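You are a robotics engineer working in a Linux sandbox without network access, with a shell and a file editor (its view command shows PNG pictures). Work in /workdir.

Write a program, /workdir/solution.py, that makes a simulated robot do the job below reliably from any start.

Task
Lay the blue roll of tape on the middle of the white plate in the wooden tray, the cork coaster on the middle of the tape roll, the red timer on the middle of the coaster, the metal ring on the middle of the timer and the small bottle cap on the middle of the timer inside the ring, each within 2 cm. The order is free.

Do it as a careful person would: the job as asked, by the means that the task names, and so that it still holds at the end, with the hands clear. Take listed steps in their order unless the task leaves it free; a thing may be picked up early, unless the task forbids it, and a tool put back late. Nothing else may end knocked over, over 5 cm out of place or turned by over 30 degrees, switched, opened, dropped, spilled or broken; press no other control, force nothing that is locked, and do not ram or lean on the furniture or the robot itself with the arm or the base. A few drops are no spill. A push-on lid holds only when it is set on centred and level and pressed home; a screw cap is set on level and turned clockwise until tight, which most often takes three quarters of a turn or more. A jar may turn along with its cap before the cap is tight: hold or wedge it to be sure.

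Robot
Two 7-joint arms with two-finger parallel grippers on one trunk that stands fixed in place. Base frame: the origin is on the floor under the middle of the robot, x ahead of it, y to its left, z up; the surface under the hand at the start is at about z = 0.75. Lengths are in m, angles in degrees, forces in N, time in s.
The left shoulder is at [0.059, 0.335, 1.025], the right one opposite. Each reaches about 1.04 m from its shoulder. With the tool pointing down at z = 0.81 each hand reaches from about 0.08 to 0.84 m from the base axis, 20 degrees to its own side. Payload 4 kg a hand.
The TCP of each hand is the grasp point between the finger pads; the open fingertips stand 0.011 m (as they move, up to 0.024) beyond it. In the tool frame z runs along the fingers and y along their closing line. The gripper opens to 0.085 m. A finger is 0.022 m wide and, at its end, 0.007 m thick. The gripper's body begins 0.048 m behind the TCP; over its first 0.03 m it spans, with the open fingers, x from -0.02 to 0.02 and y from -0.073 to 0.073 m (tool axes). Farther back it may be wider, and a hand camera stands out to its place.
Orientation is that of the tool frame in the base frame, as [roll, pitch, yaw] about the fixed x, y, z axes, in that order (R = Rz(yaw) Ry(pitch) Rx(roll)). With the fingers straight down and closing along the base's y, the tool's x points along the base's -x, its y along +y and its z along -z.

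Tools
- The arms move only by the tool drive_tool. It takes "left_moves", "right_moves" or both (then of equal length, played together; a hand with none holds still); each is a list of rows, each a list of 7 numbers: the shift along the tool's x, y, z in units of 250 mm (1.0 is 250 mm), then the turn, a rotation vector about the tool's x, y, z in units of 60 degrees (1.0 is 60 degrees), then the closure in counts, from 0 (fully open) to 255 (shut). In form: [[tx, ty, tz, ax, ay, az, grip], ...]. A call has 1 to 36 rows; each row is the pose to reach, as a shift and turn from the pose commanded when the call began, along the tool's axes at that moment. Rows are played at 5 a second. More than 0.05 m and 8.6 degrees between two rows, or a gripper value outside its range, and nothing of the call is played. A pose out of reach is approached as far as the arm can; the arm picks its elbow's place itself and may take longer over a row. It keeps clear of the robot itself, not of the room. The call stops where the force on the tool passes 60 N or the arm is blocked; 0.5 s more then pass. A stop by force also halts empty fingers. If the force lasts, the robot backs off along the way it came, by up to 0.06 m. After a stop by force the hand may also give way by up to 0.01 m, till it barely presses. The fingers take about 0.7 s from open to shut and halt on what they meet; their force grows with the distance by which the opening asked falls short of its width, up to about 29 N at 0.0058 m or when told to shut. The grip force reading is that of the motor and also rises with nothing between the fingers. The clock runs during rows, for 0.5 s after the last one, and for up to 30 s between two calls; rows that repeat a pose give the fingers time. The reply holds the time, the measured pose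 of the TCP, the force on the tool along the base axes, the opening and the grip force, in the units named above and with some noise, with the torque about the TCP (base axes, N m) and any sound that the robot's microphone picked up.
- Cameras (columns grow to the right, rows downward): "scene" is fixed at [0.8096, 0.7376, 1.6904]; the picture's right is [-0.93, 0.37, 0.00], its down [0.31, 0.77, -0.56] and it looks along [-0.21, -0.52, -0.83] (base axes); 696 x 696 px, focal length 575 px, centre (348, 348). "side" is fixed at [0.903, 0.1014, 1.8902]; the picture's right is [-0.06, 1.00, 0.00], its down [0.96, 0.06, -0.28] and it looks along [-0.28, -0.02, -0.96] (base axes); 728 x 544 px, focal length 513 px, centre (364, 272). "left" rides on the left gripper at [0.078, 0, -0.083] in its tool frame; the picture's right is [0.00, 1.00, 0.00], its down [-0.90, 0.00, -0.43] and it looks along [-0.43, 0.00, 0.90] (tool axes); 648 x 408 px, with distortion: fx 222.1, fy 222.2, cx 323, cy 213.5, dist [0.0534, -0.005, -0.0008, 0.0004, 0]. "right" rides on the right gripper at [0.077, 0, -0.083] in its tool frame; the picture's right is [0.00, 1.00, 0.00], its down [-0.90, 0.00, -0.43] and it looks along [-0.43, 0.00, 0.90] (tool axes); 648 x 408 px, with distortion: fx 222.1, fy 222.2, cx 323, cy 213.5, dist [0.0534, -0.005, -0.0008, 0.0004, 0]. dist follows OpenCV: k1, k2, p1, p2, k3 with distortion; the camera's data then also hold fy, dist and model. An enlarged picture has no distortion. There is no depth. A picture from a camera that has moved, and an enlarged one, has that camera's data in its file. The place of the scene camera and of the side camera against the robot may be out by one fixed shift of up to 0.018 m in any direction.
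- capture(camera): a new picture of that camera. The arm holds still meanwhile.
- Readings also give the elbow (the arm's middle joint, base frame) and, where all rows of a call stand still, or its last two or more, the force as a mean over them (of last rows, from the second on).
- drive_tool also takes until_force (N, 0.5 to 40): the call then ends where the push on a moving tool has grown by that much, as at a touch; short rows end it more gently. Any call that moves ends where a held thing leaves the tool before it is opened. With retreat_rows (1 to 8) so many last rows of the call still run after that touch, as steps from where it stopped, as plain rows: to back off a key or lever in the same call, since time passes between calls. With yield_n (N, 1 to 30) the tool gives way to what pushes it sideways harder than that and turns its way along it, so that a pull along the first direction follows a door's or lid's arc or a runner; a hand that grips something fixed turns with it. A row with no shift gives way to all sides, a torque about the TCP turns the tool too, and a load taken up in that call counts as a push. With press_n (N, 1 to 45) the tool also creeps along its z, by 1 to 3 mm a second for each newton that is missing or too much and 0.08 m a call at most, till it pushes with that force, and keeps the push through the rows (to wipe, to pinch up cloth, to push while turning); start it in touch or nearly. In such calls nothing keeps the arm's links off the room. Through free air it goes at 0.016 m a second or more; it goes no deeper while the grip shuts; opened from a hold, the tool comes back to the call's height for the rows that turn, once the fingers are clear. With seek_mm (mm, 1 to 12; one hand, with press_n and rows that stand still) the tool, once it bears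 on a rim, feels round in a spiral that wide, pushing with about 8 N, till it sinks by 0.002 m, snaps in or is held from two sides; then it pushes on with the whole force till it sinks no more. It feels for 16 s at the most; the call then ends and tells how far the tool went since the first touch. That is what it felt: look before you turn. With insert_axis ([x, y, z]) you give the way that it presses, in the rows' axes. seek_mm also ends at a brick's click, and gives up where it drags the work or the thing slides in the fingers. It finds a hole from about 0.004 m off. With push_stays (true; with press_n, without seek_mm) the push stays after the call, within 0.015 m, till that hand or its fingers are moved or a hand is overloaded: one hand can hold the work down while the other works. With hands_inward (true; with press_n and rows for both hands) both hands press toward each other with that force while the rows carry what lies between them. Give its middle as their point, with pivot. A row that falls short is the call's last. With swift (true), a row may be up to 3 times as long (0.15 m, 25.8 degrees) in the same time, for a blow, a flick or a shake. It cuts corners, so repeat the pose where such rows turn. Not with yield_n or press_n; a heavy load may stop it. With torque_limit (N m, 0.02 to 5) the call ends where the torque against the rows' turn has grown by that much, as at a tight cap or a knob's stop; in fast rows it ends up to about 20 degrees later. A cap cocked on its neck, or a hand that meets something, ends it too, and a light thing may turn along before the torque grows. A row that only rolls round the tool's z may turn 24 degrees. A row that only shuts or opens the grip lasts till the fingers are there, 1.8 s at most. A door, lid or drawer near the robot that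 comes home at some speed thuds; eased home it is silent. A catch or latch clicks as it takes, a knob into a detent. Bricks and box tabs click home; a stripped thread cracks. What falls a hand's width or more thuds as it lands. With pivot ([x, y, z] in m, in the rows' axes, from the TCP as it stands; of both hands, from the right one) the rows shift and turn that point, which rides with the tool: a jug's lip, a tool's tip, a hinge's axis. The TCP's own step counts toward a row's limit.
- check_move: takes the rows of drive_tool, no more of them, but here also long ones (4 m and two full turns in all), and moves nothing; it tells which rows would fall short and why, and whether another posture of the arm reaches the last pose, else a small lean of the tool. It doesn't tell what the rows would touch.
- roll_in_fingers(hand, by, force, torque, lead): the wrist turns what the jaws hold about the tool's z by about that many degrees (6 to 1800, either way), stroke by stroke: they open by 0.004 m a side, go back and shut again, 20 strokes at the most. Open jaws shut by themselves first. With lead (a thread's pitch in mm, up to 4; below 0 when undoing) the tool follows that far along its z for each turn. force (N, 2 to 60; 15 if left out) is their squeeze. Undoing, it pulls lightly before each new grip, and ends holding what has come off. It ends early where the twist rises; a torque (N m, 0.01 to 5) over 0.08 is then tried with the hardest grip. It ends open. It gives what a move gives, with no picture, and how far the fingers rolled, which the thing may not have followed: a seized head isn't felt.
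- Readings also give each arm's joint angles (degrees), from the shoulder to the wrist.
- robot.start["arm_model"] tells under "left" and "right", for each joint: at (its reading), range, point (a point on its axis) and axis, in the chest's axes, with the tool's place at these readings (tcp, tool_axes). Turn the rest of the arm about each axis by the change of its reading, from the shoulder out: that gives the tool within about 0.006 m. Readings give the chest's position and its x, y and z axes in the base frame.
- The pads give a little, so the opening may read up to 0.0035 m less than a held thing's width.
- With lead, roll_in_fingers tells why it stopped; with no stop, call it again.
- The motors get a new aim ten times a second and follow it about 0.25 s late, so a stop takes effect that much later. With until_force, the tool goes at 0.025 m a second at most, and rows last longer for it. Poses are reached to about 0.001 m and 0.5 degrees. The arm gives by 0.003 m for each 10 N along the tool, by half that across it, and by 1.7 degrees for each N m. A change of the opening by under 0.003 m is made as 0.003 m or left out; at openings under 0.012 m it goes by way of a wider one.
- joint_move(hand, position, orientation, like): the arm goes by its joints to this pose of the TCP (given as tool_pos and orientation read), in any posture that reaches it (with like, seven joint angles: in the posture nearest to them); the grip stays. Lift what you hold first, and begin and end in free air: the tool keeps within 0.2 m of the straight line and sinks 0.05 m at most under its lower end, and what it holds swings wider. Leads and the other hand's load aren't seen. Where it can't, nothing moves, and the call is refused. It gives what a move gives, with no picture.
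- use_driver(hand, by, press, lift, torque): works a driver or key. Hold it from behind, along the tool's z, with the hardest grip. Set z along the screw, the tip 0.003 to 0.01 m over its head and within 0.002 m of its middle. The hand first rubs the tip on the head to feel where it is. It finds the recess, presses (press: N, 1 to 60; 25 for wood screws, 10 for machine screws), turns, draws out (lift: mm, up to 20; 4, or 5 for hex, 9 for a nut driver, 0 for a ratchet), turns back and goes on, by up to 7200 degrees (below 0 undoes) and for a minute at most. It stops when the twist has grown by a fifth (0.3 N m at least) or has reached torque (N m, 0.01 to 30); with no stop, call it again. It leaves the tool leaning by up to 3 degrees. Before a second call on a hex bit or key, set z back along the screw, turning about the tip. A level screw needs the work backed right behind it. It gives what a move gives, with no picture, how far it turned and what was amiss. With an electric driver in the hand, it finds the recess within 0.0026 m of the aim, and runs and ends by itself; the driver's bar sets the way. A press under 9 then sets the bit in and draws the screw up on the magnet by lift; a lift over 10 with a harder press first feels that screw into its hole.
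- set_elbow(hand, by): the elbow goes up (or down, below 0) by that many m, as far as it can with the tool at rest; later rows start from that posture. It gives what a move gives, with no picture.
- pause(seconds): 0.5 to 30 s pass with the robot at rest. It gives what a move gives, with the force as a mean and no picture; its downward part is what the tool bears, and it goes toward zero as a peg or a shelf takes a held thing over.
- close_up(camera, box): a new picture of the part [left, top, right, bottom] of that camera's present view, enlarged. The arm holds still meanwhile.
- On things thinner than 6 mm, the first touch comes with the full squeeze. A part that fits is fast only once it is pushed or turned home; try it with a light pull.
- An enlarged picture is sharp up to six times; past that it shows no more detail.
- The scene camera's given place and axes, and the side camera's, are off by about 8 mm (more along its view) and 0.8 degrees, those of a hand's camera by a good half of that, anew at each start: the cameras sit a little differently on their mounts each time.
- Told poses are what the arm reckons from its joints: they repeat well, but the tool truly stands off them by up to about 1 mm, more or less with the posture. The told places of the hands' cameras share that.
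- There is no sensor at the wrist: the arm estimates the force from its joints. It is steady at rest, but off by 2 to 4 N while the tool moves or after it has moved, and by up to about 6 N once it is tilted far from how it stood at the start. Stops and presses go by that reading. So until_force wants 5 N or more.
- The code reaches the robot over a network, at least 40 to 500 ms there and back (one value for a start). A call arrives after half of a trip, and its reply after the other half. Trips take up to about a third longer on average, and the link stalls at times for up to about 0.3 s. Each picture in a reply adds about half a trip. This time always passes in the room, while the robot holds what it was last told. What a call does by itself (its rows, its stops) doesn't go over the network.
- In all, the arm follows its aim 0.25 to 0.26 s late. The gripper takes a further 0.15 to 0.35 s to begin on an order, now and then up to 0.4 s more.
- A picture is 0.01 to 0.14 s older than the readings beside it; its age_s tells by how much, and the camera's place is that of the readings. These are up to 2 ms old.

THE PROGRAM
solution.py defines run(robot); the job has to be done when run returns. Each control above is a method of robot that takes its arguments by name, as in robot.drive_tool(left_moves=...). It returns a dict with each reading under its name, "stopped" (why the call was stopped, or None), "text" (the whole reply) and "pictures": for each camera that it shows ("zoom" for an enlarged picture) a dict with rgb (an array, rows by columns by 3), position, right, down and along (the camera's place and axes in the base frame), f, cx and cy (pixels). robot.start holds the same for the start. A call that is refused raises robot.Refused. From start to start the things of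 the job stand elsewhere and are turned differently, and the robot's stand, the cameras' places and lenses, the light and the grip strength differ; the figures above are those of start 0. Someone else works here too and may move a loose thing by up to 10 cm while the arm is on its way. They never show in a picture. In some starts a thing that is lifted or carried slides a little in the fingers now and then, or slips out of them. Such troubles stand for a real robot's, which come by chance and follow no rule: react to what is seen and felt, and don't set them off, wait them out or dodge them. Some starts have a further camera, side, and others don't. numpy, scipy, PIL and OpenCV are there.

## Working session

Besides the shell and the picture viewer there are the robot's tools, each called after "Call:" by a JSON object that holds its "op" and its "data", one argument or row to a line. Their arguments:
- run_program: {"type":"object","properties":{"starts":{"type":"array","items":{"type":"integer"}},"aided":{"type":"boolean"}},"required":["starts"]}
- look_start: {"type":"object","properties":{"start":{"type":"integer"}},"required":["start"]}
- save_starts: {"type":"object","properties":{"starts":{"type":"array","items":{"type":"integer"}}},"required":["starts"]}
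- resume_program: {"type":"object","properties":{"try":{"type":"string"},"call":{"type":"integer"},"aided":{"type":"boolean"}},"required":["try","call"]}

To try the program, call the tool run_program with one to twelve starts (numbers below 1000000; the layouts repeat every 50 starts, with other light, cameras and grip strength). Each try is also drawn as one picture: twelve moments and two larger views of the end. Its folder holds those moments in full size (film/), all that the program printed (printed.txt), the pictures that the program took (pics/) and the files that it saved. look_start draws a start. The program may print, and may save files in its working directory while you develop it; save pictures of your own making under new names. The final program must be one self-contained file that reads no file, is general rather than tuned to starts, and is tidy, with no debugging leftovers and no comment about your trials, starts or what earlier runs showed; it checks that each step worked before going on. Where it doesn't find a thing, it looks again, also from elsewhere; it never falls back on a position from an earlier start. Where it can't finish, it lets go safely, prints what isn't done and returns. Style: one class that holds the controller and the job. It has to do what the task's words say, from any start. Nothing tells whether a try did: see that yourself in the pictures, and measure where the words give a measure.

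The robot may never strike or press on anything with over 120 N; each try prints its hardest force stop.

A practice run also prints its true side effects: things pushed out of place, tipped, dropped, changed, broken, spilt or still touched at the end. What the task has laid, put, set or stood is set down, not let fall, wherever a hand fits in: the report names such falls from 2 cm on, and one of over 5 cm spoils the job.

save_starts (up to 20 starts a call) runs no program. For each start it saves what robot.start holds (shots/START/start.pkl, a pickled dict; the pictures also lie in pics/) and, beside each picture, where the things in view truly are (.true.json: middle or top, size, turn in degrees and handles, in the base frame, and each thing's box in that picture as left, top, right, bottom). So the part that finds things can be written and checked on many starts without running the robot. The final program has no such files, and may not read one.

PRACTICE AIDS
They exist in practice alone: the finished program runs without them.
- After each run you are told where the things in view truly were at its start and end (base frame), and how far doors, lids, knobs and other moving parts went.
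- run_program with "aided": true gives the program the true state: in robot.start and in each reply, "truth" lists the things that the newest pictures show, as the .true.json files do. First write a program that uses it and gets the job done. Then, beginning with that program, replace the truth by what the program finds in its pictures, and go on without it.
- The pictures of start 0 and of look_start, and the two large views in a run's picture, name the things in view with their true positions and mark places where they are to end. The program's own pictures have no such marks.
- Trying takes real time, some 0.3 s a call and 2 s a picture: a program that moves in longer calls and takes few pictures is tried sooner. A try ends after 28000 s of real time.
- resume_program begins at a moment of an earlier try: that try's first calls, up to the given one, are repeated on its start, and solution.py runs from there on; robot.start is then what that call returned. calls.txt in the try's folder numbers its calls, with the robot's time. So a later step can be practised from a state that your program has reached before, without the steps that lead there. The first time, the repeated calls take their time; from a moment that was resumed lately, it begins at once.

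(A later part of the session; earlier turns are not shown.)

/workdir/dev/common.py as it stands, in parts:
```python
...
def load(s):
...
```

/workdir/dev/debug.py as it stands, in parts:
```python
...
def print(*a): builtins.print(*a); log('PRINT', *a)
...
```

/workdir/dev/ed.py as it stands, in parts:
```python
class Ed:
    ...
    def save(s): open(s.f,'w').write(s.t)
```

```bash
cd /workdir/runs/030_start41 && python3 - <<'E'
from PIL import Image, ImageDraw
import json
names=['217_left','222_left','229_right','233_scene','236_left','239_left','241_left','244_left','248_left','253_left','257_left','260_left','263_left','268_left','276_right','280_scene']
W,H=432,272
im=Image.new('RGB',(W*4,H*4))
for k,n in enumerate(names):
    a=Image.open(f'pics/{n}.png').convert('RGB'); a.thumbnail((W,H))
    ImageDraw.Draw(a).text((4,4),n,fill='yellow')
    im.paste(a,((k%4)*W,(k//4)*H))
im.save('/workdir/dev/m41.png')
E
```

```text
(no output)
```

View /workdir/dev/m41.png

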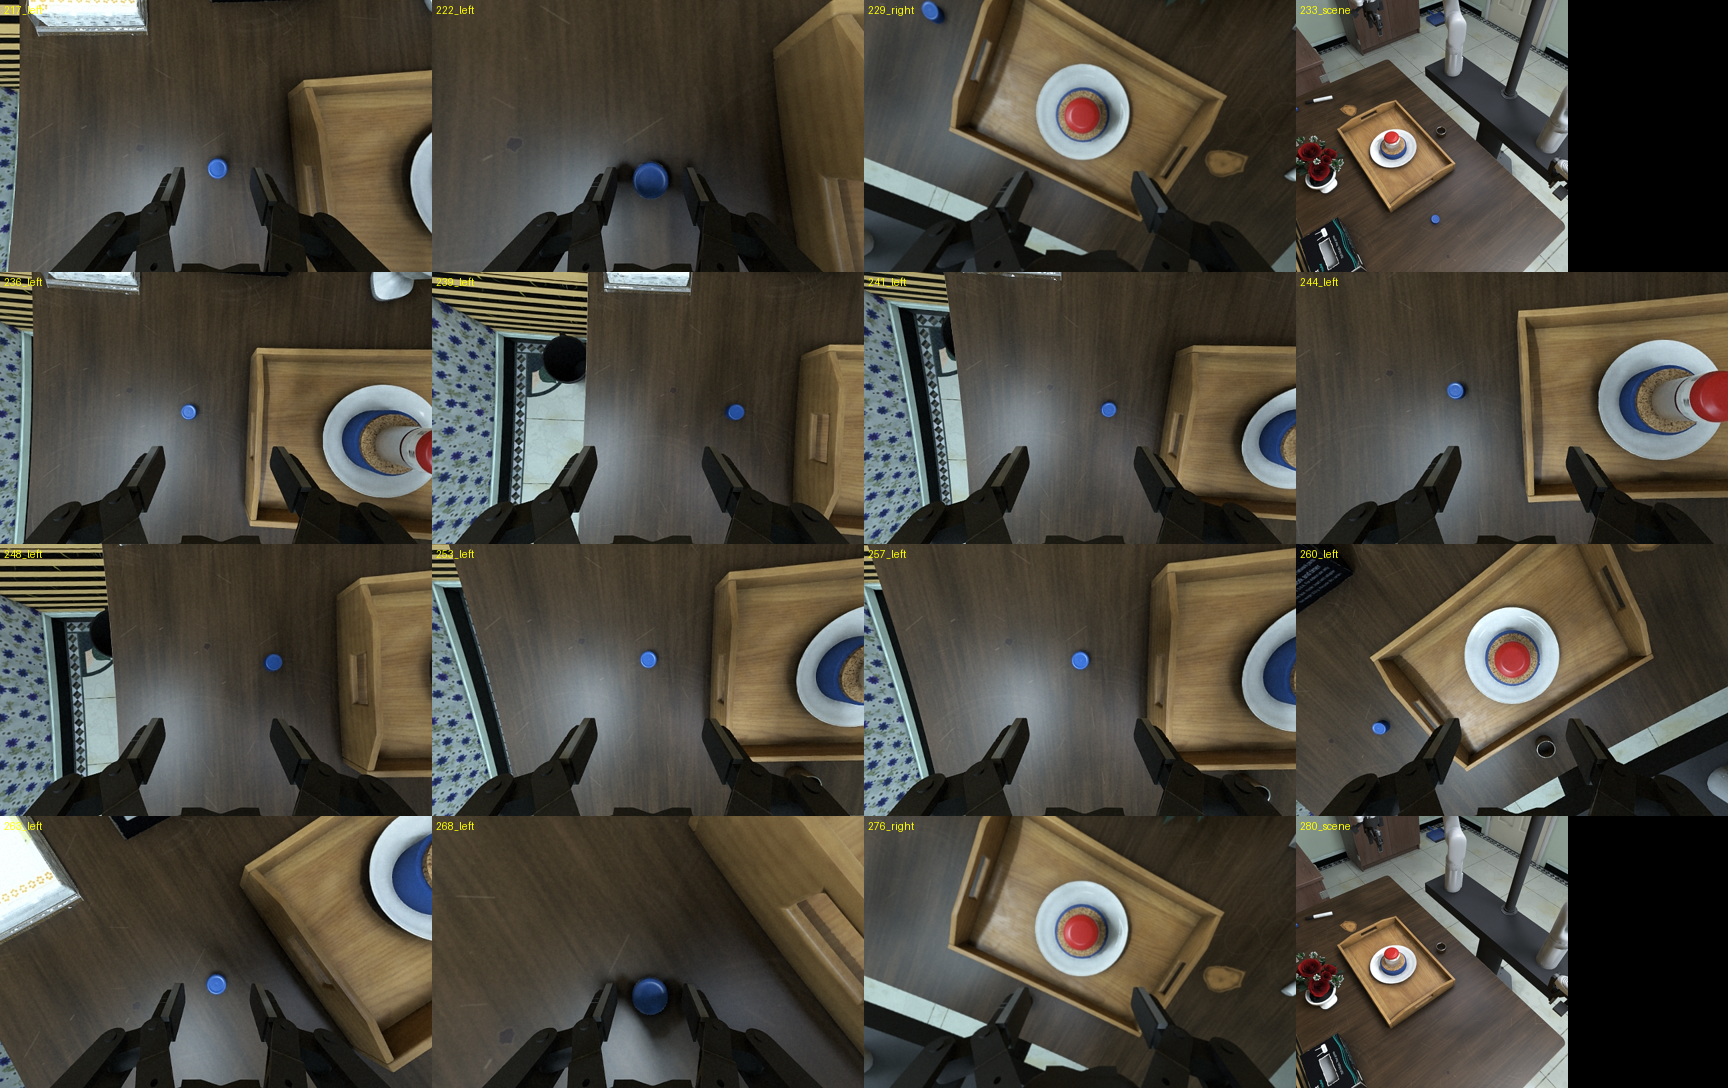

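```bash
cd /workdir/runs/030_start41 && grep -n "check_move" calls.txt | cut -d: -f2 | tr '\n' ';'; echo; python3 - <<'E'
import json,glob,re
import numpy as np
rows=[]
for f in sorted(glob.glob('pics/*_left.json')+glob.glob('pics/*_right.json'), key=lambda s:int(re.findall(r'(\d+)_',s)[-1])):
    d=json.load(open(f))
    n=int(re.findall(r'(\d+)_',f)[-1])
    p=d.get('position')
    if n>276 and p and p[2]<0.99: print(f,np.round(p,3))
E
```

```text
53 113.0 s check_move;112 221.2 s check_move;135 265.2 s check_move;164 311.6 s check_move;185 356.6 s check_move;228 422.1 s check_move;441 784.9 s check_move;655 1147.4 s check_move;
```

```bash
cd /workdir/runs/030_start41 && sed -n 425,452p calls.txt | tr '\n' ';'; echo; python3 - <<'E'
import json,glob,re
import numpy as np
from PIL import Image, ImageDraw
caps=[l.split()[0] for l in open('calls.txt') if 'capture' in l]
fs=sorted(glob.glob('pics/*.png'), key=lambda s:int(re.findall(r'(\d+)_',s)[-1]))
print(len(caps),len(fs))
fs=fs[len(fs)-len(caps):]
sel=[(int(c),f) for c,f in zip(caps,fs) if 408<=int(c)<=452 or 625<=int(c)<=668]
print(sel)
W,H=432,272
n=len(sel)
im=Image.new('RGB',(W*4,H*((n+3)//4)))
for k,(c,f) in enumerate(sel):
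    a=Image.open(f).convert('RGB'); a.thumbnail((W,H))
    ImageDraw.Draw(a).text((4,4),f'{c} {f}',fill='yellow')
    im.paste(a,((k%4)*W,(k//4)*H))
im.save('/workdir/dev/m41.png')
E
```

```text
425 759.3 s drive_tool;426 759.5 s capture;427 763.6 s drive_tool;428 765.8 s drive_tool;429 766.8 s drive_tool;430 766.9 s capture;431 769.6 s drive_tool;432 770.6 s drive_tool;433 770.7 s capture;434 772.6 s drive_tool;435 772.7 s capture;436 779.2 s drive_tool;437 780.2 s drive_tool;438 780.3 s capture;439 783.6 s drive_tool;440 784.8 s drive_tool;441 784.9 s check_move;442 788.4 s drive_tool;443 792.0 s drive_tool;444 793.8 s drive_tool;445 795.6 s drive_tool;446 797.9 s drive_tool;447 802.5 s drive_tool;448 807.1 s drive_tool;449 807.2 s capture;450 812.0 s drive_tool;451 812.1 s capture;452 812.3 s capture;
302 306
[(409, 'pics/455_left.png'), (412, 'pics/458_left.png'), (415, 'pics/461_left.png'), (417, 'pics/463_left.png'), (420, 'pics/466_right.png'), (423, 'pics/469_right.png'), (426, 'pics/473_right.png'), (430, 'pics/477_right.png'), (433, 'pics/480_right.png'), (435, 'pics/482_right.png'), (438, 'pics/485_right.png'), (449, 'pics/497_right.png'), (451, 'pics/499_side.png'), (452, 'pics/500_scene.png'), (627, 'pics/679_left.png'), (630, 'pics/682_left.png'), (632, 'pics/684_left.png'), (635, 'pics/687_left.png'), (638, 'pics/690_left.png'), (640, 'pics/692_left.png'), (643, 'pics/696_left.png'), (646, 'pics/699_left.png'), (648, 'pics/701_left.png'), (652, 'pics/705_right.png'), (663, 'pics/716_right.png'), (665, 'pics/718_side.png'), (666, 'pics/719_scene.png')]
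```

View /workdir/dev/m41.png

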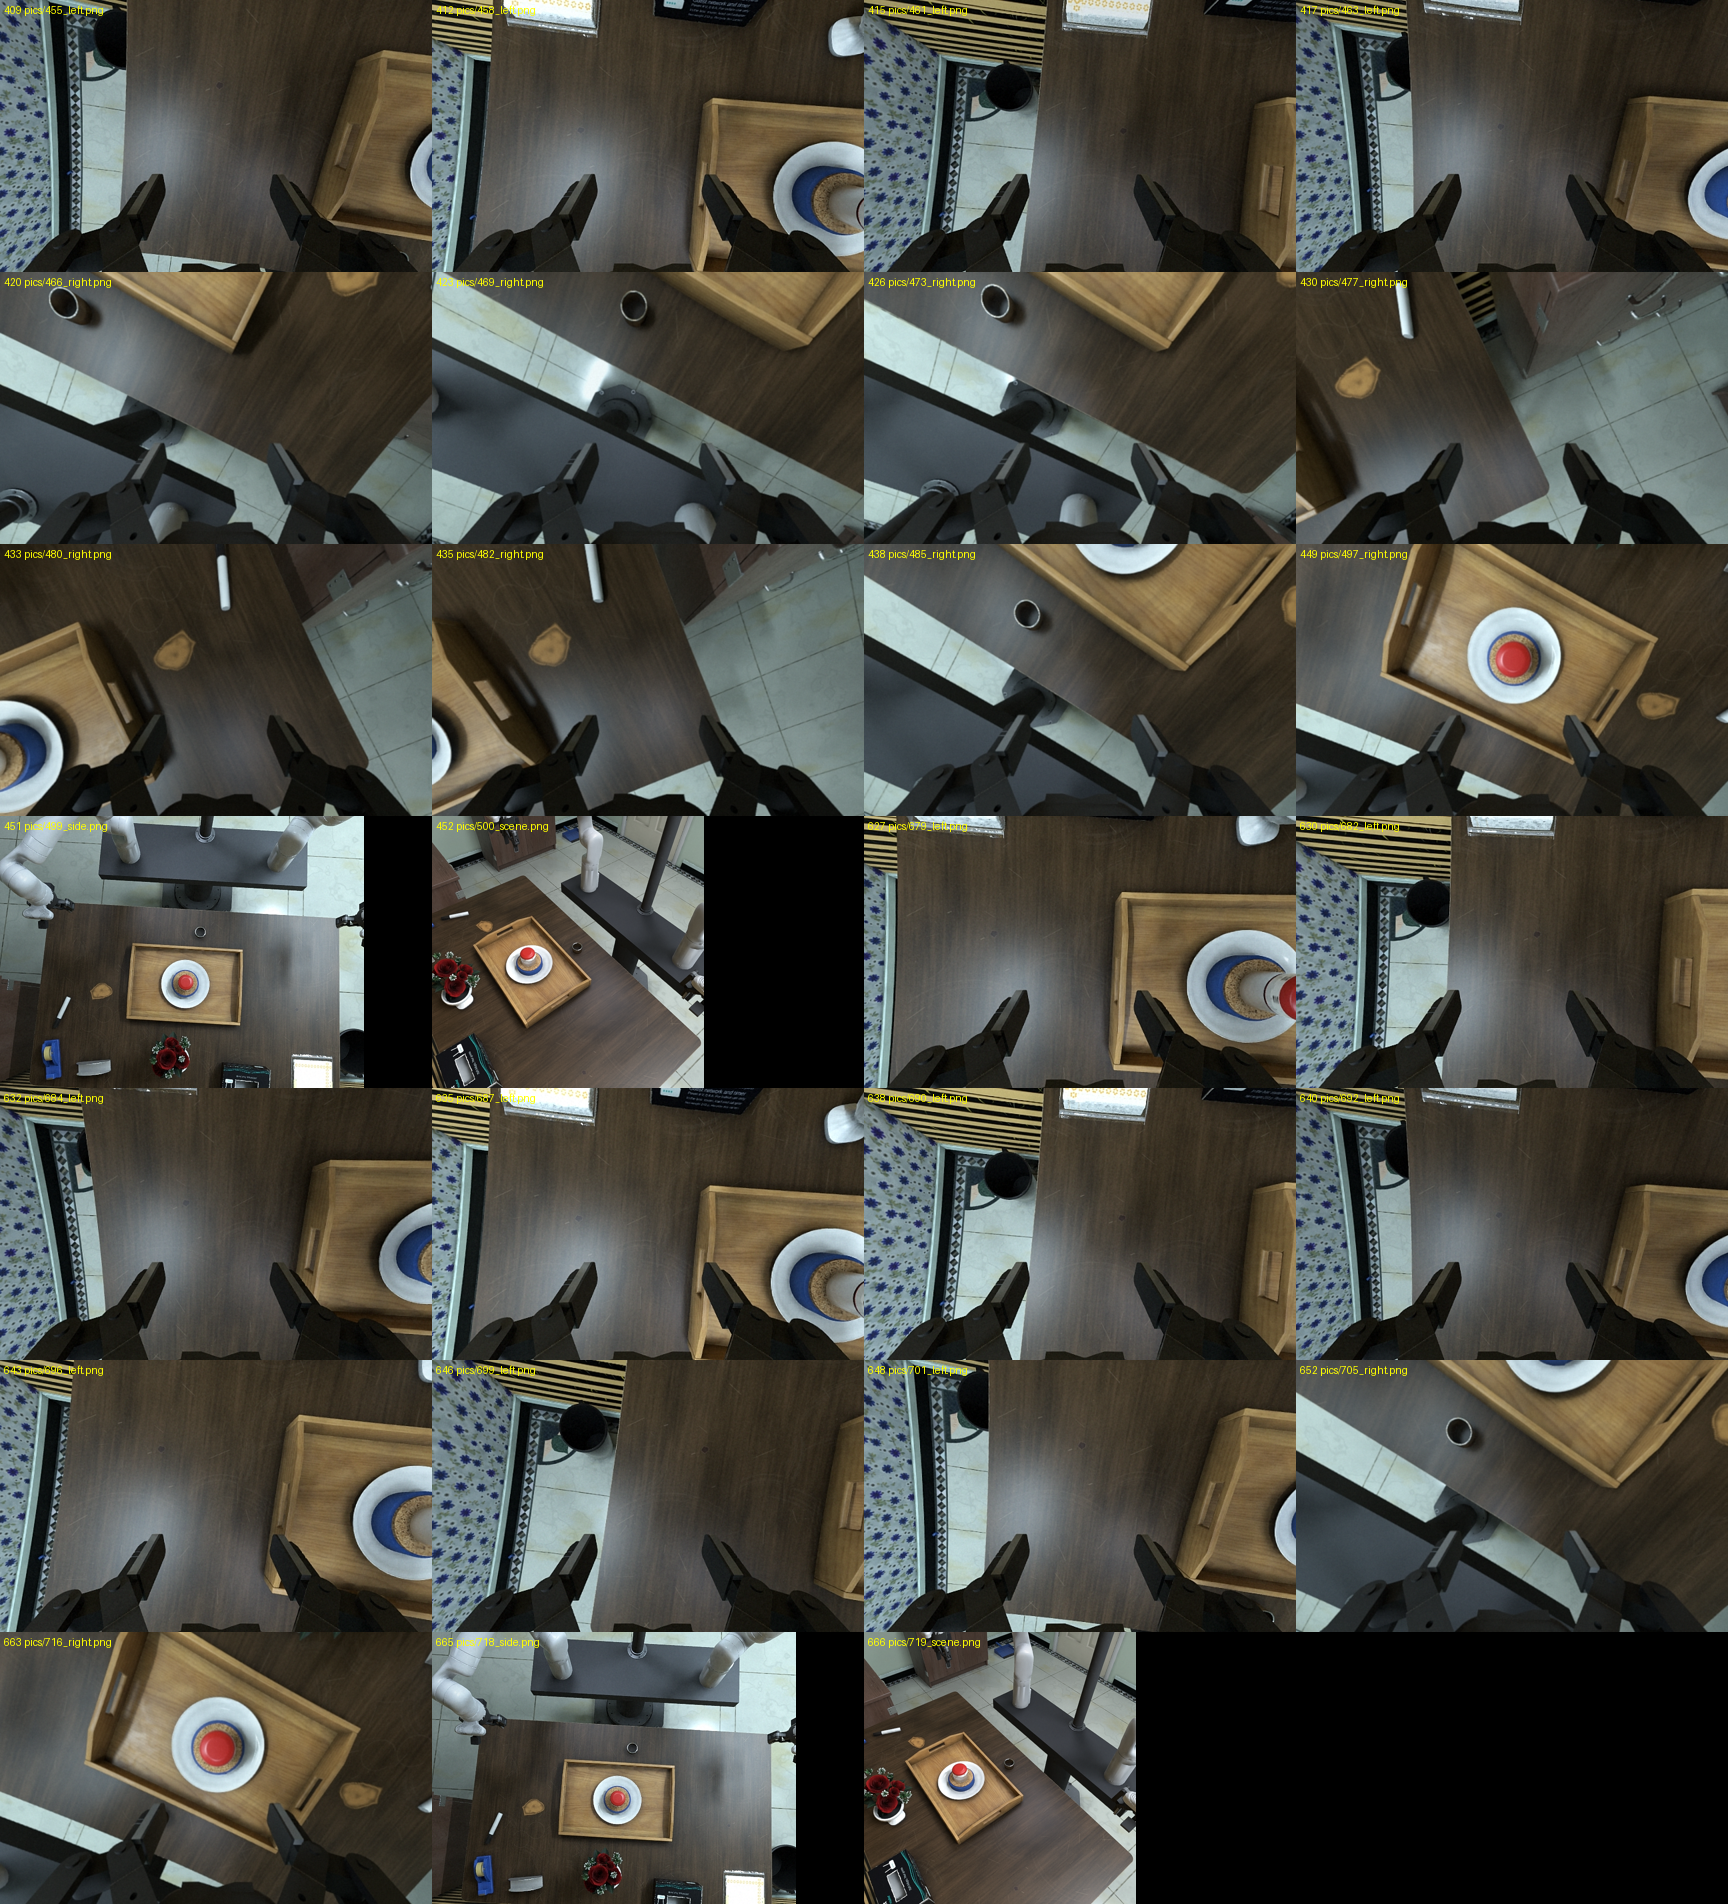

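Call:
{"op": "run_program", "data": {
  "starts": [153,154,155,156,157,158,159,160,161,162,163,191],
  "aided": false
}}

```text
start 153: the program ran to its end; ended at 337 s after 175 calls; force stops 0; side effects: none; picture: runs/031_start153/film.png
truly, at the start (base frame, m): masking tape middle [0.454, 0.255, 0.762], turned -97.0 degrees; side plate top [0.73, -0.097, 0.765], turned -90.0 degrees; coaster middle [0.437, -0.329, 0.753], turned -8.0 degrees; kitchen timer middle [0.619, -0.474, 0.767], turned -168.0 degrees; coaster top [0.437, -0.329, 0.756], turned -8.0 degrees; napkin ring middle [0.427, -0.037, 0.764], turned -2.0 degrees; dial middle [0.619, -0.474, 0.798], turned to 0.0 degrees (shut 0.0, open 355.0); lid middle [0.77, 0.253, 0.756], turned -90.0 degrees; side plate middle [0.73, -0.097, 0.769], turned -90.0 degrees; wooden tray middle [0.73, -0.097, 0.781], turned -90.0 degrees
truly, at the end (base frame, m): masking tape middle [0.73, -0.096, 0.778], turned -75.0 degrees; side plate top [0.73, -0.097, 0.765], turned -90.0 degrees; coaster middle [0.73, -0.096, 0.793], turned -4.0 degrees; kitchen timer middle [0.728, -0.096, 0.813], turned -138.0 degrees; coaster top [0.73, -0.096, 0.796], turned -4.0 degrees; napkin ring middle [0.728, -0.097, 0.872], turned 8.0 degrees; dial middle [0.728, -0.096, 0.844], turned to 0.8 degrees (shut 0.0, open 355.0); lid middle [0.729, -0.096, 0.865], turned -116.0 degrees
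truly, parts that move: dial turns from 0 (shut) to 355 (open) degrees: 0 at the start, 0 to 1.6 on the way, 0.8 at the end; box end flap turns from 0 (shut) to 90 (open) degrees: 0 at the start, 0 to 0 on the way, 0 at the end; rear dust flap turns from 0 (shut) to 120 (open) degrees: 1.5 at the start, 1.5 to 1.5 on the way, 1.5 at the end
The stack is complete.

start 154: the program ran to its end; ended at 300 s after 164 calls; force stops 0; side effects: none; picture: runs/031_start154/film.png
truly, at the start (base frame, m): masking tape middle [0.537, 0.323, 0.762], turned 114.0 degrees; side plate top [0.731, 0.0, 0.765], turned -90.0 degrees; coaster middle [0.473, -0.293, 0.753], turned 71.0 degrees; kitchen timer middle [0.513, -0.426, 0.767], turned -87.0 degrees; coaster top [0.473, -0.293, 0.756], turned 71.0 degrees; napkin ring middle [0.423, 0.151, 0.764], turned -35.0 degrees; dial middle [0.513, -0.426, 0.798], turned to 0.0 degrees (shut 0.0, open 355.0); lid middle [0.771, 0.35, 0.756], turned -90.0 degrees; side plate middle [0.731, 0.0, 0.769], turned -90.0 degrees; wooden tray middle [0.731, 0.0, 0.781], turned -90.0 degrees
truly, at the end (base frame, m): masking tape middle [0.73, 0.0, 0.778], turned 90.0 degrees; side plate top [0.731, 0.0, 0.765], turned -90.0 degrees; coaster middle [0.73, 0.0, 0.793], turned 87.0 degrees; kitchen timer middle [0.732, 0.002, 0.813], turned -52.0 degrees; coaster top [0.73, 0.0, 0.796], turned 87.0 degrees; napkin ring middle [0.733, 0.002, 0.872], turned 10.0 degrees; dial middle [0.732, 0.002, 0.844], turned to 0.0 degrees (shut 0.0, open 355.0); lid middle [0.733, 0.002, 0.865], turned -122.0 degrees
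truly, parts that move: dial turns from 0 (shut) to 355 (open) degrees: 0 at the start, 0 to 0.3 on the way, 0 at the end; box end flap turns from 0 (shut) to 90 (open) degrees: 0 at the start, 0 to 0 on the way, 0 at the end
The stack is complete.

start 155: the program ran to its end; ended at 421 s after 216 calls; force stops 0; side effects: none; picture: runs/031_start155/film.png
truly, at the start (base frame, m): masking tape middle [0.362, 0.332, 0.762], turned 99.0 degrees; side plate top [0.68, -0.047, 0.765], turned -90.0 degrees; coaster middle [0.399, 0.023, 0.753], turned -136.0 degrees; kitchen timer middle [0.386, -0.266, 0.767], turned -94.0 degrees; coaster top [0.399, 0.023, 0.756], turned -136.0 degrees; napkin ring middle [0.534, 0.365, 0.764], turned -46.0 degrees; dial middle [0.386, -0.266, 0.798], turned to 0.0 degrees (shut 0.0, open 355.0); lid middle [0.72, 0.303, 0.756], turned -90.0 degrees; side plate middle [0.68, -0.047, 0.769], turned -90.0 degrees; wooden tray middle [0.68, -0.047, 0.781], turned -90.0 degrees
truly, at the end (base frame, m): masking tape middle [0.68, -0.048, 0.778], turned 31.0 degrees; side plate top [0.68, -0.047, 0.765], turned -90.0 degrees; coaster middle [0.681, -0.047, 0.793], turned -141.0 degrees; kitchen timer middle [0.679, -0.047, 0.813], turned -21.0 degrees; coaster top [0.681, -0.047, 0.796], turned -141.0 degrees; napkin ring middle [0.68, -0.047, 0.872], turned -69.0 degrees; dial middle [0.679, -0.047, 0.844], turned to 0.0 degrees (shut 0.0, open 355.0); lid middle [0.68, -0.047, 0.865], turned -118.0 degrees
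truly, parts that move: dial turns from 0 (shut) to 355 (open) degrees: 0 at the start, 0 to 0 on the way, 0 at the end; box end flap turns from 0 (shut) to 90 (open) degrees: 0 at the start, 0 to 0 on the way, 0 at the end
Setback: the tape is not in the fingers
The stack is complete.

start 156: the program ran to its end; ended at 395 s after 195 calls; force stops 0; side effects: none; picture: runs/031_start156/film.png
truly, at the start (base frame, m): masking tape middle [0.48, 0.462, 0.762], turned -69.0 degrees; side plate top [0.73, -0.08, 0.765], turned -90.0 degrees; coaster middle [0.464, -0.425, 0.753], turned -122.0 degrees; kitchen timer middle [0.516, -0.289, 0.767], turned -94.0 degrees; coaster top [0.464, -0.425, 0.756], turned -122.0 degrees; napkin ring middle [0.434, 0.234, 0.764], turned 39.0 degrees; dial middle [0.516, -0.289, 0.798], turned to 0.0 degrees (shut 0.0, open 355.0); lid middle [0.77, 0.27, 0.756], turned -90.0 degrees; side plate middle [0.73, -0.08, 0.769], turned -90.0 degrees; wooden tray middle [0.73, -0.08, 0.781], turned -90.0 degrees
truly, at the end (base frame, m): masking tape middle [0.732, -0.065, 0.778], turned -98.0 degrees; side plate top [0.73, -0.08, 0.765], turned -90.0 degrees; coaster middle [0.733, -0.065, 0.793], turned -128.0 degrees; kitchen timer middle [0.731, -0.067, 0.813], turned -78.0 degrees; coaster top [0.733, -0.065, 0.796], turned -128.0 degrees; napkin ring middle [0.73, -0.066, 0.872], turned 81.0 degrees; dial middle [0.731, -0.067, 0.844], turned to 0.0 degrees (shut 0.0, open 355.0); lid middle [0.73, -0.067, 0.865], turned -115.0 degrees
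truly, parts that move: dial turns from 0 (shut) to 355 (open) degrees: 0 at the start, 0 to 0 on the way, 0 at the end; box end flap turns from 0 (shut) to 90 (open) degrees: 0 at the start, 0 to 0 on the way, 0 at the end
Setback: the right arm cannot get out of the way
The stack is complete.

start 157: the program ran to its end; ended at 335 s after 167 calls; force stops 0; side effects: none; picture: runs/031_start157/film.png
truly, at the start (base frame, m): masking tape middle [0.508, 0.341, 0.762], turned 109.0 degrees; side plate top [0.726, -0.05, 0.765], turned -90.0 degrees; coaster middle [0.464, -0.151, 0.753], turned -38.0 degrees; kitchen timer middle [0.533, -0.546, 0.767], turned -40.0 degrees; coaster top [0.464, -0.151, 0.756], turned -38.0 degrees; napkin ring middle [0.451, 0.174, 0.764], turned -145.0 degrees; dial middle [0.533, -0.546, 0.798], turned to 0.0 degrees (shut 0.0, open 355.0); lid middle [0.766, 0.3, 0.756], turned -90.0 degrees; side plate middle [0.726, -0.05, 0.769], turned -90.0 degrees; wooden tray middle [0.726, -0.05, 0.781], turned -90.0 degrees
truly, at the end (base frame, m): masking tape middle [0.724, -0.05, 0.778], turned 95.0 degrees; side plate top [0.726, -0.05, 0.765], turned -90.0 degrees; coaster middle [0.723, -0.051, 0.793], turned -19.0 degrees; kitchen timer middle [0.72, -0.053, 0.813], turned 8.0 degrees; coaster top [0.723, -0.051, 0.796], turned -19.0 degrees; napkin ring middle [0.72, -0.054, 0.872], turned -107.0 degrees; dial middle [0.72, -0.053, 0.844], turned to 0.1 degrees (shut 0.0, open 355.0); lid middle [0.719, -0.053, 0.865], turned -118.0 degrees
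truly, parts that move: dial turns from 0 (shut) to 355 (open) degrees: 0 at the start, 0 to 0.1 on the way, 0.1 at the end
The stack is complete.

start 158: the program ran to its end; ended at 313 s after 163 calls; force stops 0; side effects: none; picture: runs/031_start158/film.png
truly, at the start (base frame, m): masking tape middle [0.481, 0.477, 0.762], turned -123.0 degrees; side plate top [0.73, -0.02, 0.765], turned -90.0 degrees; coaster middle [0.462, -0.356, 0.753], turned -124.0 degrees; kitchen timer middle [0.398, -0.496, 0.767], turned -21.0 degrees; coaster top [0.462, -0.356, 0.756], turned -124.0 degrees; napkin ring middle [0.376, 0.258, 0.764], turned 84.0 degrees; dial middle [0.398, -0.496, 0.798], turned to 0.0 degrees (shut 0.0, open 355.0); lid middle [0.77, 0.33, 0.756], turned -90.0 degrees; side plate middle [0.73, -0.02, 0.769], turned -90.0 degrees; wooden tray middle [0.73, -0.02, 0.781], turned -90.0 degrees
truly, at the end (base frame, m): masking tape middle [0.731, -0.019, 0.778], turned -170.0 degrees; side plate top [0.73, -0.02, 0.765], turned -90.0 degrees; coaster middle [0.73, -0.02, 0.793], turned -135.0 degrees; kitchen timer middle [0.728, -0.021, 0.813], turned 60.0 degrees; coaster top [0.73, -0.02, 0.796], turned -135.0 degrees; napkin ring middle [0.726, -0.021, 0.872], turned 144.0 degrees; dial middle [0.728, -0.021, 0.844], turned to 0.0 degrees (shut 0.0, open 355.0); lid middle [0.727, -0.021, 0.865], turned -118.0 degrees
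truly, parts that move: dial turns from 0 (shut) to 355 (open) degrees: 0 at the start, 0 to 0 on the way, 0 at the end; box end flap turns from 0 (shut) to 90 (open) degrees: 0 at the start, 0 to 0 on the way, 0 at the end
The stack is complete.

start 159: the program ran to its end; ended at 333 s after 161 calls; force stops 0; side effects: none; picture: runs/031_start159/film.png
truly, at the start (base frame, m): masking tape middle [0.709, 0.447, 0.762], turned 151.0 degrees; side plate top [0.637, -0.05, 0.765], turned -90.0 degrees; coaster middle [0.34, -0.157, 0.753], turned 98.0 degrees; kitchen timer middle [0.537, -0.405, 0.767], turned 122.0 degrees; coaster top [0.34, -0.157, 0.756], turned 98.0 degrees; napkin ring middle [0.397, 0.408, 0.764], turned 35.0 degrees; dial middle [0.537, -0.405, 0.798], turned to 0.0 degrees (shut 0.0, open 355.0); lid middle [0.677, 0.3, 0.756], turned -90.0 degrees; side plate middle [0.637, -0.05, 0.769], turned -90.0 degrees; wooden tray middle [0.637, -0.05, 0.781], turned -90.0 degrees
truly, at the end (base frame, m): masking tape middle [0.636, -0.05, 0.778], turned 108.0 degrees; side plate top [0.637, -0.05, 0.765], turned -90.0 degrees; coaster middle [0.636, -0.05, 0.793], turned 78.0 degrees; kitchen timer middle [0.634, -0.052, 0.813], turned 157.0 degrees; coaster top [0.636, -0.05, 0.796], turned 78.0 degrees; napkin ring middle [0.634, -0.052, 0.872], turned 64.0 degrees; dial middle [0.634, -0.052, 0.844], turned to 0.0 degrees (shut 0.0, open 355.0); lid middle [0.634, -0.052, 0.865], turned -122.0 degrees; marker pen middle [0.767, -0.553, 0.759], turned -110.0 degrees
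truly, parts that move: dial turns from 0 (shut) to 355 (open) degrees: 0 at the start, 0 to 0 on the way, 0 at the end; box end flap turns from 0 (shut) to 90 (open) degrees: 0 at the start, 0 to 0 on the way, 0 at the end
The stack is complete.

start 160: the program ran to its end; ended at 326 s after 173 calls; force stops 0; side effects: none; picture: runs/031_start160/film.png
truly, at the start (base frame, m): masking tape middle [0.711, 0.476, 0.762], turned -105.0 degrees; side plate top [0.68, -0.076, 0.765], turned -90.0 degrees; coaster middle [0.353, -0.255, 0.753], turned -161.0 degrees; kitchen timer middle [0.459, -0.408, 0.767], turned -143.0 degrees; coaster top [0.353, -0.255, 0.756], turned -161.0 degrees; napkin ring middle [0.363, 0.108, 0.764], turned 64.0 degrees; dial middle [0.459, -0.408, 0.798], turned to 0.0 degrees (shut 0.0, open 355.0); lid middle [0.72, 0.274, 0.756], turned -90.0 degrees; side plate middle [0.68, -0.076, 0.769], turned -90.0 degrees; wooden tray middle [0.68, -0.076, 0.781], turned -90.0 degrees
truly, at the end (base frame, m): masking tape middle [0.679, -0.075, 0.778], turned -135.0 degrees; side plate top [0.68, -0.076, 0.765], turned -90.0 degrees; coaster middle [0.678, -0.076, 0.793], turned -152.0 degrees; kitchen timer middle [0.679, -0.076, 0.813], turned -106.0 degrees; coaster top [0.678, -0.076, 0.796], turned -152.0 degrees; napkin ring middle [0.68, -0.075, 0.872], turned 128.0 degrees; dial middle [0.679, -0.076, 0.844], turned to 0.0 degrees (shut 0.0, open 355.0); lid middle [0.68, -0.075, 0.865], turned -118.0 degrees; marker pen middle [0.767, -0.503, 0.759], turned -110.0 degrees
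truly, parts that move: dial turns from 0 (shut) to 355 (open) degrees: 0 at the start, 0 to 0 on the way, 0 at the end; box end flap turns from 0 (shut) to 90 (open) degrees: 0 at the start, 0 to 0 on the way, 0 at the end
The stack is complete.

start 161: the program ran to its end; ended at 329 s after 168 calls; force stops 0; side effects: none; picture: runs/031_start161/film.png
truly, at the start (base frame, m): masking tape middle [0.51, 0.547, 0.762], turned -159.0 degrees; side plate top [0.73, 0.108, 0.765], turned -90.0 degrees; coaster middle [0.467, -0.147, 0.753], turned -151.0 degrees; kitchen timer middle [0.626, -0.284, 0.767], turned 114.0 degrees; coaster top [0.467, -0.147, 0.756], turned -151.0 degrees; napkin ring middle [0.535, 0.354, 0.764], turned -6.0 degrees; dial middle [0.626, -0.284, 0.798], turned to 0.0 degrees (shut 0.0, open 355.0); lid middle [0.77, 0.458, 0.756], turned -90.0 degrees; side plate middle [0.73, 0.108, 0.769], turned -90.0 degrees; wooden tray middle [0.73, 0.108, 0.781], turned -90.0 degrees
truly, at the end (base frame, m): masking tape middle [0.73, 0.108, 0.778], turned 176.0 degrees; side plate top [0.73, 0.108, 0.765], turned -90.0 degrees; coaster middle [0.73, 0.108, 0.793], turned -160.0 degrees; kitchen timer middle [0.73, 0.108, 0.813], turned 142.0 degrees; coaster top [0.73, 0.108, 0.796], turned -160.0 degrees; napkin ring middle [0.73, 0.107, 0.872], turned -11.0 degrees; dial middle [0.73, 0.108, 0.844], turned to 0.1 degrees (shut 0.0, open 355.0); lid middle [0.73, 0.107, 0.865], turned -118.0 degrees
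truly, parts that move: dial turns from 0 (shut) to 355 (open) degrees: 0 at the start, 0 to 0.1 on the way, 0.1 at the end; box end flap turns from 0 (shut) to 90 (open) degrees: 0 at the start, 0 to 0 on the way, 0 at the end; rear dust flap turns from 0 (shut) to 120 (open) degrees: 1.5 at the start, 1.5 to 1.5 on the way, 1.5 at the end
The stack is complete.

start 162: the program ran to its end; ended at 345 s after 165 calls; force stops 0; side effects: none; picture: runs/031_start162/film.png
truly, at the start (base frame, m): masking tape middle [0.393, 0.235, 0.762], turned -90.0 degrees; side plate top [0.73, -0.173, 0.765], turned -90.0 degrees; coaster middle [0.424, -0.165, 0.753], turned -14.0 degrees; kitchen timer middle [0.506, -0.436, 0.767], turned -178.0 degrees; coaster top [0.424, -0.165, 0.756], turned -14.0 degrees; napkin ring middle [0.506, -0.017, 0.764], turned 115.0 degrees; dial middle [0.506, -0.436, 0.798], turned to 0.0 degrees (shut 0.0, open 355.0); lid middle [0.77, 0.177, 0.756], turned -90.0 degrees; side plate middle [0.73, -0.173, 0.769], turned -90.0 degrees; wooden tray middle [0.73, -0.173, 0.781], turned -90.0 degrees
truly, at the end (base frame, m): masking tape middle [0.73, -0.173, 0.778], turned -54.0 degrees; side plate top [0.73, -0.173, 0.765], turned -90.0 degrees; coaster middle [0.73, -0.173, 0.793], turned -42.0 degrees; kitchen timer middle [0.73, -0.173, 0.813], turned -151.0 degrees; coaster top [0.73, -0.173, 0.796], turned -42.0 degrees; napkin ring middle [0.73, -0.173, 0.872], turned 93.0 degrees; dial middle [0.73, -0.173, 0.844], turned to 0.3 degrees (shut 0.0, open 355.0); lid middle [0.73, -0.173, 0.865], turned -115.0 degrees
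truly, parts that move: dial turns from 0 (shut) to 355 (open) degrees: 0 at the start, 0 to 0.3 on the way, 0.3 at the end; box end flap turns from 0 (shut) to 90 (open) degrees: 0 at the start, 0 to 0 on the way, 0 at the end
The stack is complete.

start 163: the program ran to its end; ended at 453 s after 205 calls; force stops 0; side effects: none; picture: runs/031_start163/film.png
truly, at the start (base frame, m): masking tape middle [0.592, 0.301, 0.762], turned 101.0 degrees; side plate top [0.73, -0.161, 0.765], turned -90.0 degrees; coaster middle [0.405, -0.099, 0.753], turned 117.0 degrees; kitchen timer middle [0.566, -0.561, 0.767], turned -61.0 degrees; coaster top [0.405, -0.099, 0.756], turned 117.0 degrees; napkin ring middle [0.47, 0.138, 0.764], turned -161.0 degrees; dial middle [0.566, -0.561, 0.798], turned to 0.0 degrees (shut 0.0, open 355.0); lid middle [0.77, 0.189, 0.756], turned -90.0 degrees; side plate middle [0.73, -0.161, 0.769], turned -90.0 degrees; wooden tray middle [0.73, -0.161, 0.781], turned -90.0 degrees
truly, at the end (base frame, m): masking tape middle [0.731, -0.16, 0.778], turned 82.0 degrees; coaster middle [0.733, -0.16, 0.793], turned 155.0 degrees; kitchen timer middle [0.731, -0.161, 0.813], turned -23.0 degrees; napkin ring middle [0.73, -0.16, 0.872], turned -136.0 degrees; dial middle [0.731, -0.161, 0.844], turned to 0.0 degrees (shut 0.0, open 355.0); lid middle [0.73, -0.16, 0.865], turned -115.0 degrees
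truly, parts that move: dial turns from 0 (shut) to 355 (open) degrees: 0 at the start, 0 to 0 on the way, 0 at the end; box end flap turns from 0 (shut) to 90 (open) degrees: 0 at the start, 0 to 0 on the way, 0 at the end
Setback: the ring is not in the fingers
The stack is complete.

start 191: the program ran to its end; ended at 503 s after 276 calls; force stops 0; side effects: none; picture: runs/031_start191/film.png
truly, at the start (base frame, m): masking tape middle [0.674, 0.404, 0.762], turned 8.0 degrees; side plate top [0.625, -0.05, 0.765], turned -90.0 degrees; coaster middle [0.347, -0.185, 0.753], turned -111.0 degrees; kitchen timer middle [0.577, -0.561, 0.767], turned 14.0 degrees; coaster top [0.347, -0.185, 0.756], turned -111.0 degrees; napkin ring middle [0.403, 0.001, 0.764], turned 31.0 degrees; dial middle [0.577, -0.561, 0.798], turned to 0.0 degrees (shut 0.0, open 355.0); lid middle [0.665, 0.3, 0.756], turned -90.0 degrees; side plate middle [0.625, -0.05, 0.769], turned -90.0 degrees; wooden tray middle [0.625, -0.05, 0.781], turned -90.0 degrees
truly, at the end (base frame, m): masking tape middle [0.624, -0.049, 0.778], turned -29.0 degrees; coaster middle [0.624, -0.049, 0.793], turned -116.0 degrees; kitchen timer middle [0.625, -0.049, 0.813], turned 56.0 degrees; coaster top [0.624, -0.049, 0.796], turned -116.0 degrees; napkin ring middle [0.621, -0.05, 0.872], turned 42.0 degrees; dial middle [0.625, -0.049, 0.844], turned to 0.4 degrees (shut 0.0, open 355.0); lid middle [0.624, -0.049, 0.865], turned -121.0 degrees; marker pen middle [0.767, -0.553, 0.759], turned -110.0 degrees
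truly, parts that move: dial turns from 0 (shut) to 355 (open) degrees: 0 at the start, 0 to 0.4 on the way, 0.4 at the end; box end flap turns from 0 (shut) to 90 (open) degrees: 0 at the start, 0 to 0 on the way, 0 at the end
Setback: the timer is not in the fingers
Setback: the ring is not in the fingers
The stack is complete.
```

```bash
cd /workdir/runs/031_start156 && cat printed.txt; head -110 calls.txt | awk '{printf "%s %s %s; ", $1,$2,$4}'; echo; ls pics | grep png | head -50 | tr '\n' ' '
```

```text
Setback: the right arm cannot get out of the way
The stack is complete.
1 6.9 joint_move; 2 13.7 joint_move; 3 13.8 capture; 4 18.9 drive_tool; 5 19.1 capture; 6 24.1 drive_tool; 7 30.0 drive_tool; 8 30.1 capture; 9 33.0 drive_tool; 10 34.2 drive_tool; 11 34.4 capture; 12 35.9 drive_tool; 13 40.3 drive_tool; 14 41.7 drive_tool; 15 41.9 capture; 16 43.3 drive_tool; 17 45.2 drive_tool; 18 45.4 capture; 19 51.8 drive_tool; 20 56.9 drive_tool; 21 57.0 capture; 22 59.8 drive_tool; 23 61.1 drive_tool; 24 61.3 capture; 25 62.7 drive_tool; 26 67.2 drive_tool; 27 68.5 drive_tool; 28 68.7 capture; 29 70.1 drive_tool; 30 72.0 drive_tool; 31 72.2 capture; 32 72.5 capture; 33 78.2 drive_tool; 34 78.5 capture; 35 81.3 drive_tool; 36 81.5 capture; 37 83.7 drive_tool; 38 86.6 drive_tool; 39 86.8 capture; 40 89.9 drive_tool; 41 90.1 capture; 42 90.4 capture; 43 95.6 drive_tool; 44 96.8 drive_tool; 45 97.1 capture; 46 98.7 drive_tool; 47 103.8 drive_tool; 48 105.7 drive_tool; 49 107.4 drive_tool; 50 107.6 capture; 51 107.9 check_move; 52 109.0 drive_tool; 53 113.9 drive_tool; 54 114.1 capture; 55 116.0 drive_tool; 56 118.3 drive_tool; 57 126.2 drive_tool; 58 126.3 capture; 59 128.3 drive_tool; 60 131.2 drive_tool; 61 131.4 capture; 62 132.6 drive_tool; 63 139.4 drive_tool; 64 141.3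 drive_tool; 65 144.0 drive_tool; 66 145.5 drive_tool; 67 147.1 drive_tool; 68 147.3 capture; 69 148.7 drive_tool; 70 152.6 drive_tool; 71 154.7 drive_tool; 72 154.9 capture; 73 155.2 capture; 74 155.6 check_move; 75 156.7 drive_tool; 76 161.5 drive_tool; 77 161.7 capture; 78 162.0 capture; 79 164.7 drive_tool; 80 167.1 drive_tool; 81 167.3 capture; 82 167.6 capture; 83 169.8 drive_tool; 84 175.9 drive_tool; 85 176.1 capture; 86 176.5 capture; 87 178.5 drive_tool; 88 180.3 drive_tool; 89 180.6 capture; 90 180.9 capture; 91 182.1 drive_tool; 92 184.2 drive_tool; 93 186.7 drive_tool; 94 189.2 drive_tool; 95 195.1 drive_tool; 96 196.3 drive_tool; 97 207.6 joint_move; 98 212.7 drive_tool; 99 213.8 drive_tool; 100 214.0 capture; 101 215.3 drive_tool; 102 221.0 drive_tool; 103 222.5 drive_tool; 104 222.7 capture; 105 222.9 capture; 106 223.3 check_move; 107 224.4 drive_tool; 108 229.3 drive_tool; 109 229.6 capture; 110 229.8 capture; 
000_left.png 000_right.png 000_scene.png 000_side.png 005_side.png 008_right.png 013_left.png 016_left.png 022_left.png 025_left.png 030_right.png 033_right.png 039_right.png 042_right.png 043_right.png 046_side.png 048_left.png 052_right.png 055_side.png 056_scene.png 060_right.png 066_left.png 071_left.png 076_left.png 079_left.png 088_left.png 092_left.png 094_right.png 098_left.png 099_right.png 103_left.png 104_right.png 108_left.png 109_right.png 112_left.png 113_right.png 126_right.png 131_left.png 132_right.png 136_left.png 137_right.png 141_left.png 142_right.png 145_left.png 146_right.png 149_left.png 150_right.png 159_right.png 164_right.png 168_right.png 
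```

View /workdir/runs/031_start156/film.png

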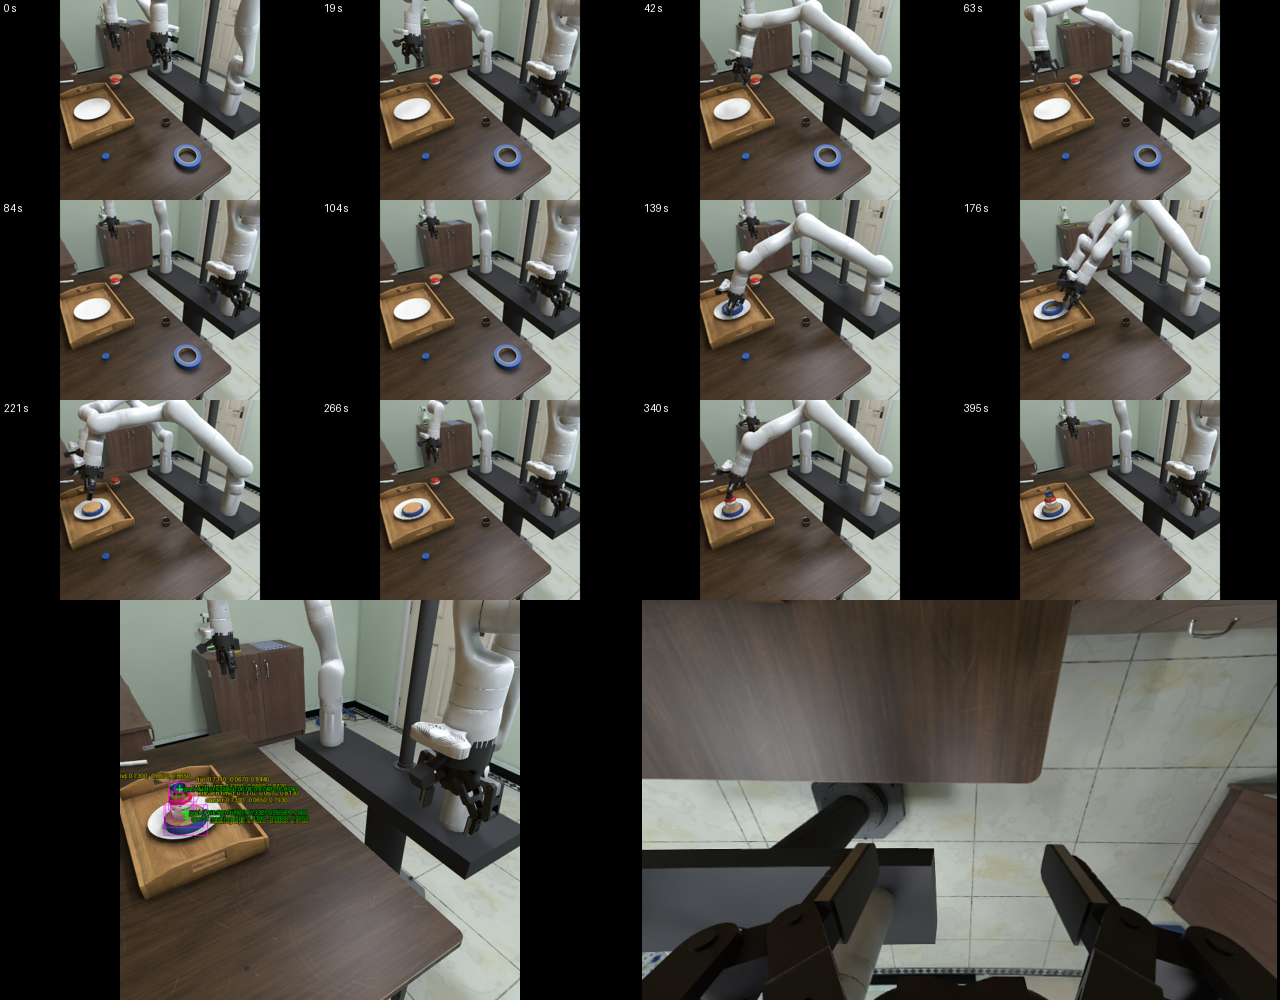

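```bash
cd /workdir/runs/031_start156 && cat > /workdir/dev/mont.py <<'E'
import sys
from PIL import Image, ImageDraw
d=sys.argv[1]; names=sys.argv[2:]
W,H=486,306
n=len(names); C=3
im=Image.new('RGB',(W*C,H*((n+C-1)//C)))
for k,nm in enumerate(names):
    a=Image.open(f'{d}/pics/{nm}.png').convert('RGB'); a.thumbnail((W,H))
    ImageDraw.Draw(a).text((4,4),nm,fill='yellow')
    im.paste(a,((k%C)*W,(k//C)*H))
im.save('/workdir/dev/m41.png')
E
python3 /workdir/dev/mont.py . 088_left 108_left 109_right 112_left 113_right 126_right 141_left 142_right 145_left 149_left 150_right 159_right; sed -n 110,135p calls.txt | awk '{printf "%s %s %s; ", $1,$2,$4}'; for n in 108_left 109_right 112_left 113_right 126_right; do python3 -c "
import json;d=json.load(open('pics/$n.json'));print('$n',d['position'],d['along'])"; done
```

```text
110 229.8 capture; 111 232.6 drive_tool; 112 235.1 drive_tool; 113 235.3 capture; 114 235.6 capture; 115 237.2 drive_tool; 116 239.1 drive_tool; 117 239.3 capture; 118 239.6 capture; 119 241.6 drive_tool; 120 243.4 drive_tool; 121 243.6 capture; 122 243.9 capture; 123 245.1 drive_tool; 124 247.2 drive_tool; 125 249.7 drive_tool; 126 252.2 drive_tool; 127 257.9 drive_tool; 128 260.0 drive_tool; 129 261.1 drive_tool; 130 261.2 capture; 131 262.6 drive_tool; 132 265.7 drive_tool; 133 267.4 drive_tool; 134 267.6 capture; 135 267.9 check_move; 108_left [0.6747, 0.0211, 0.9616] [0.2483, -0.0189, -0.9685]
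109_right [0.6559, -0.1677, 0.9619] [0.2477, -0.0241, -0.9686]
112_left [0.7444, 0.0159, 0.938] [0.2489, -0.0275, -0.9682]
113_right [0.7253, -0.1739, 0.9385] [0.2476, -0.0239, -0.9685]
126_right [0.7286, -0.0793, 1.0354] [-0.1721, -0.0641, -0.983]
```

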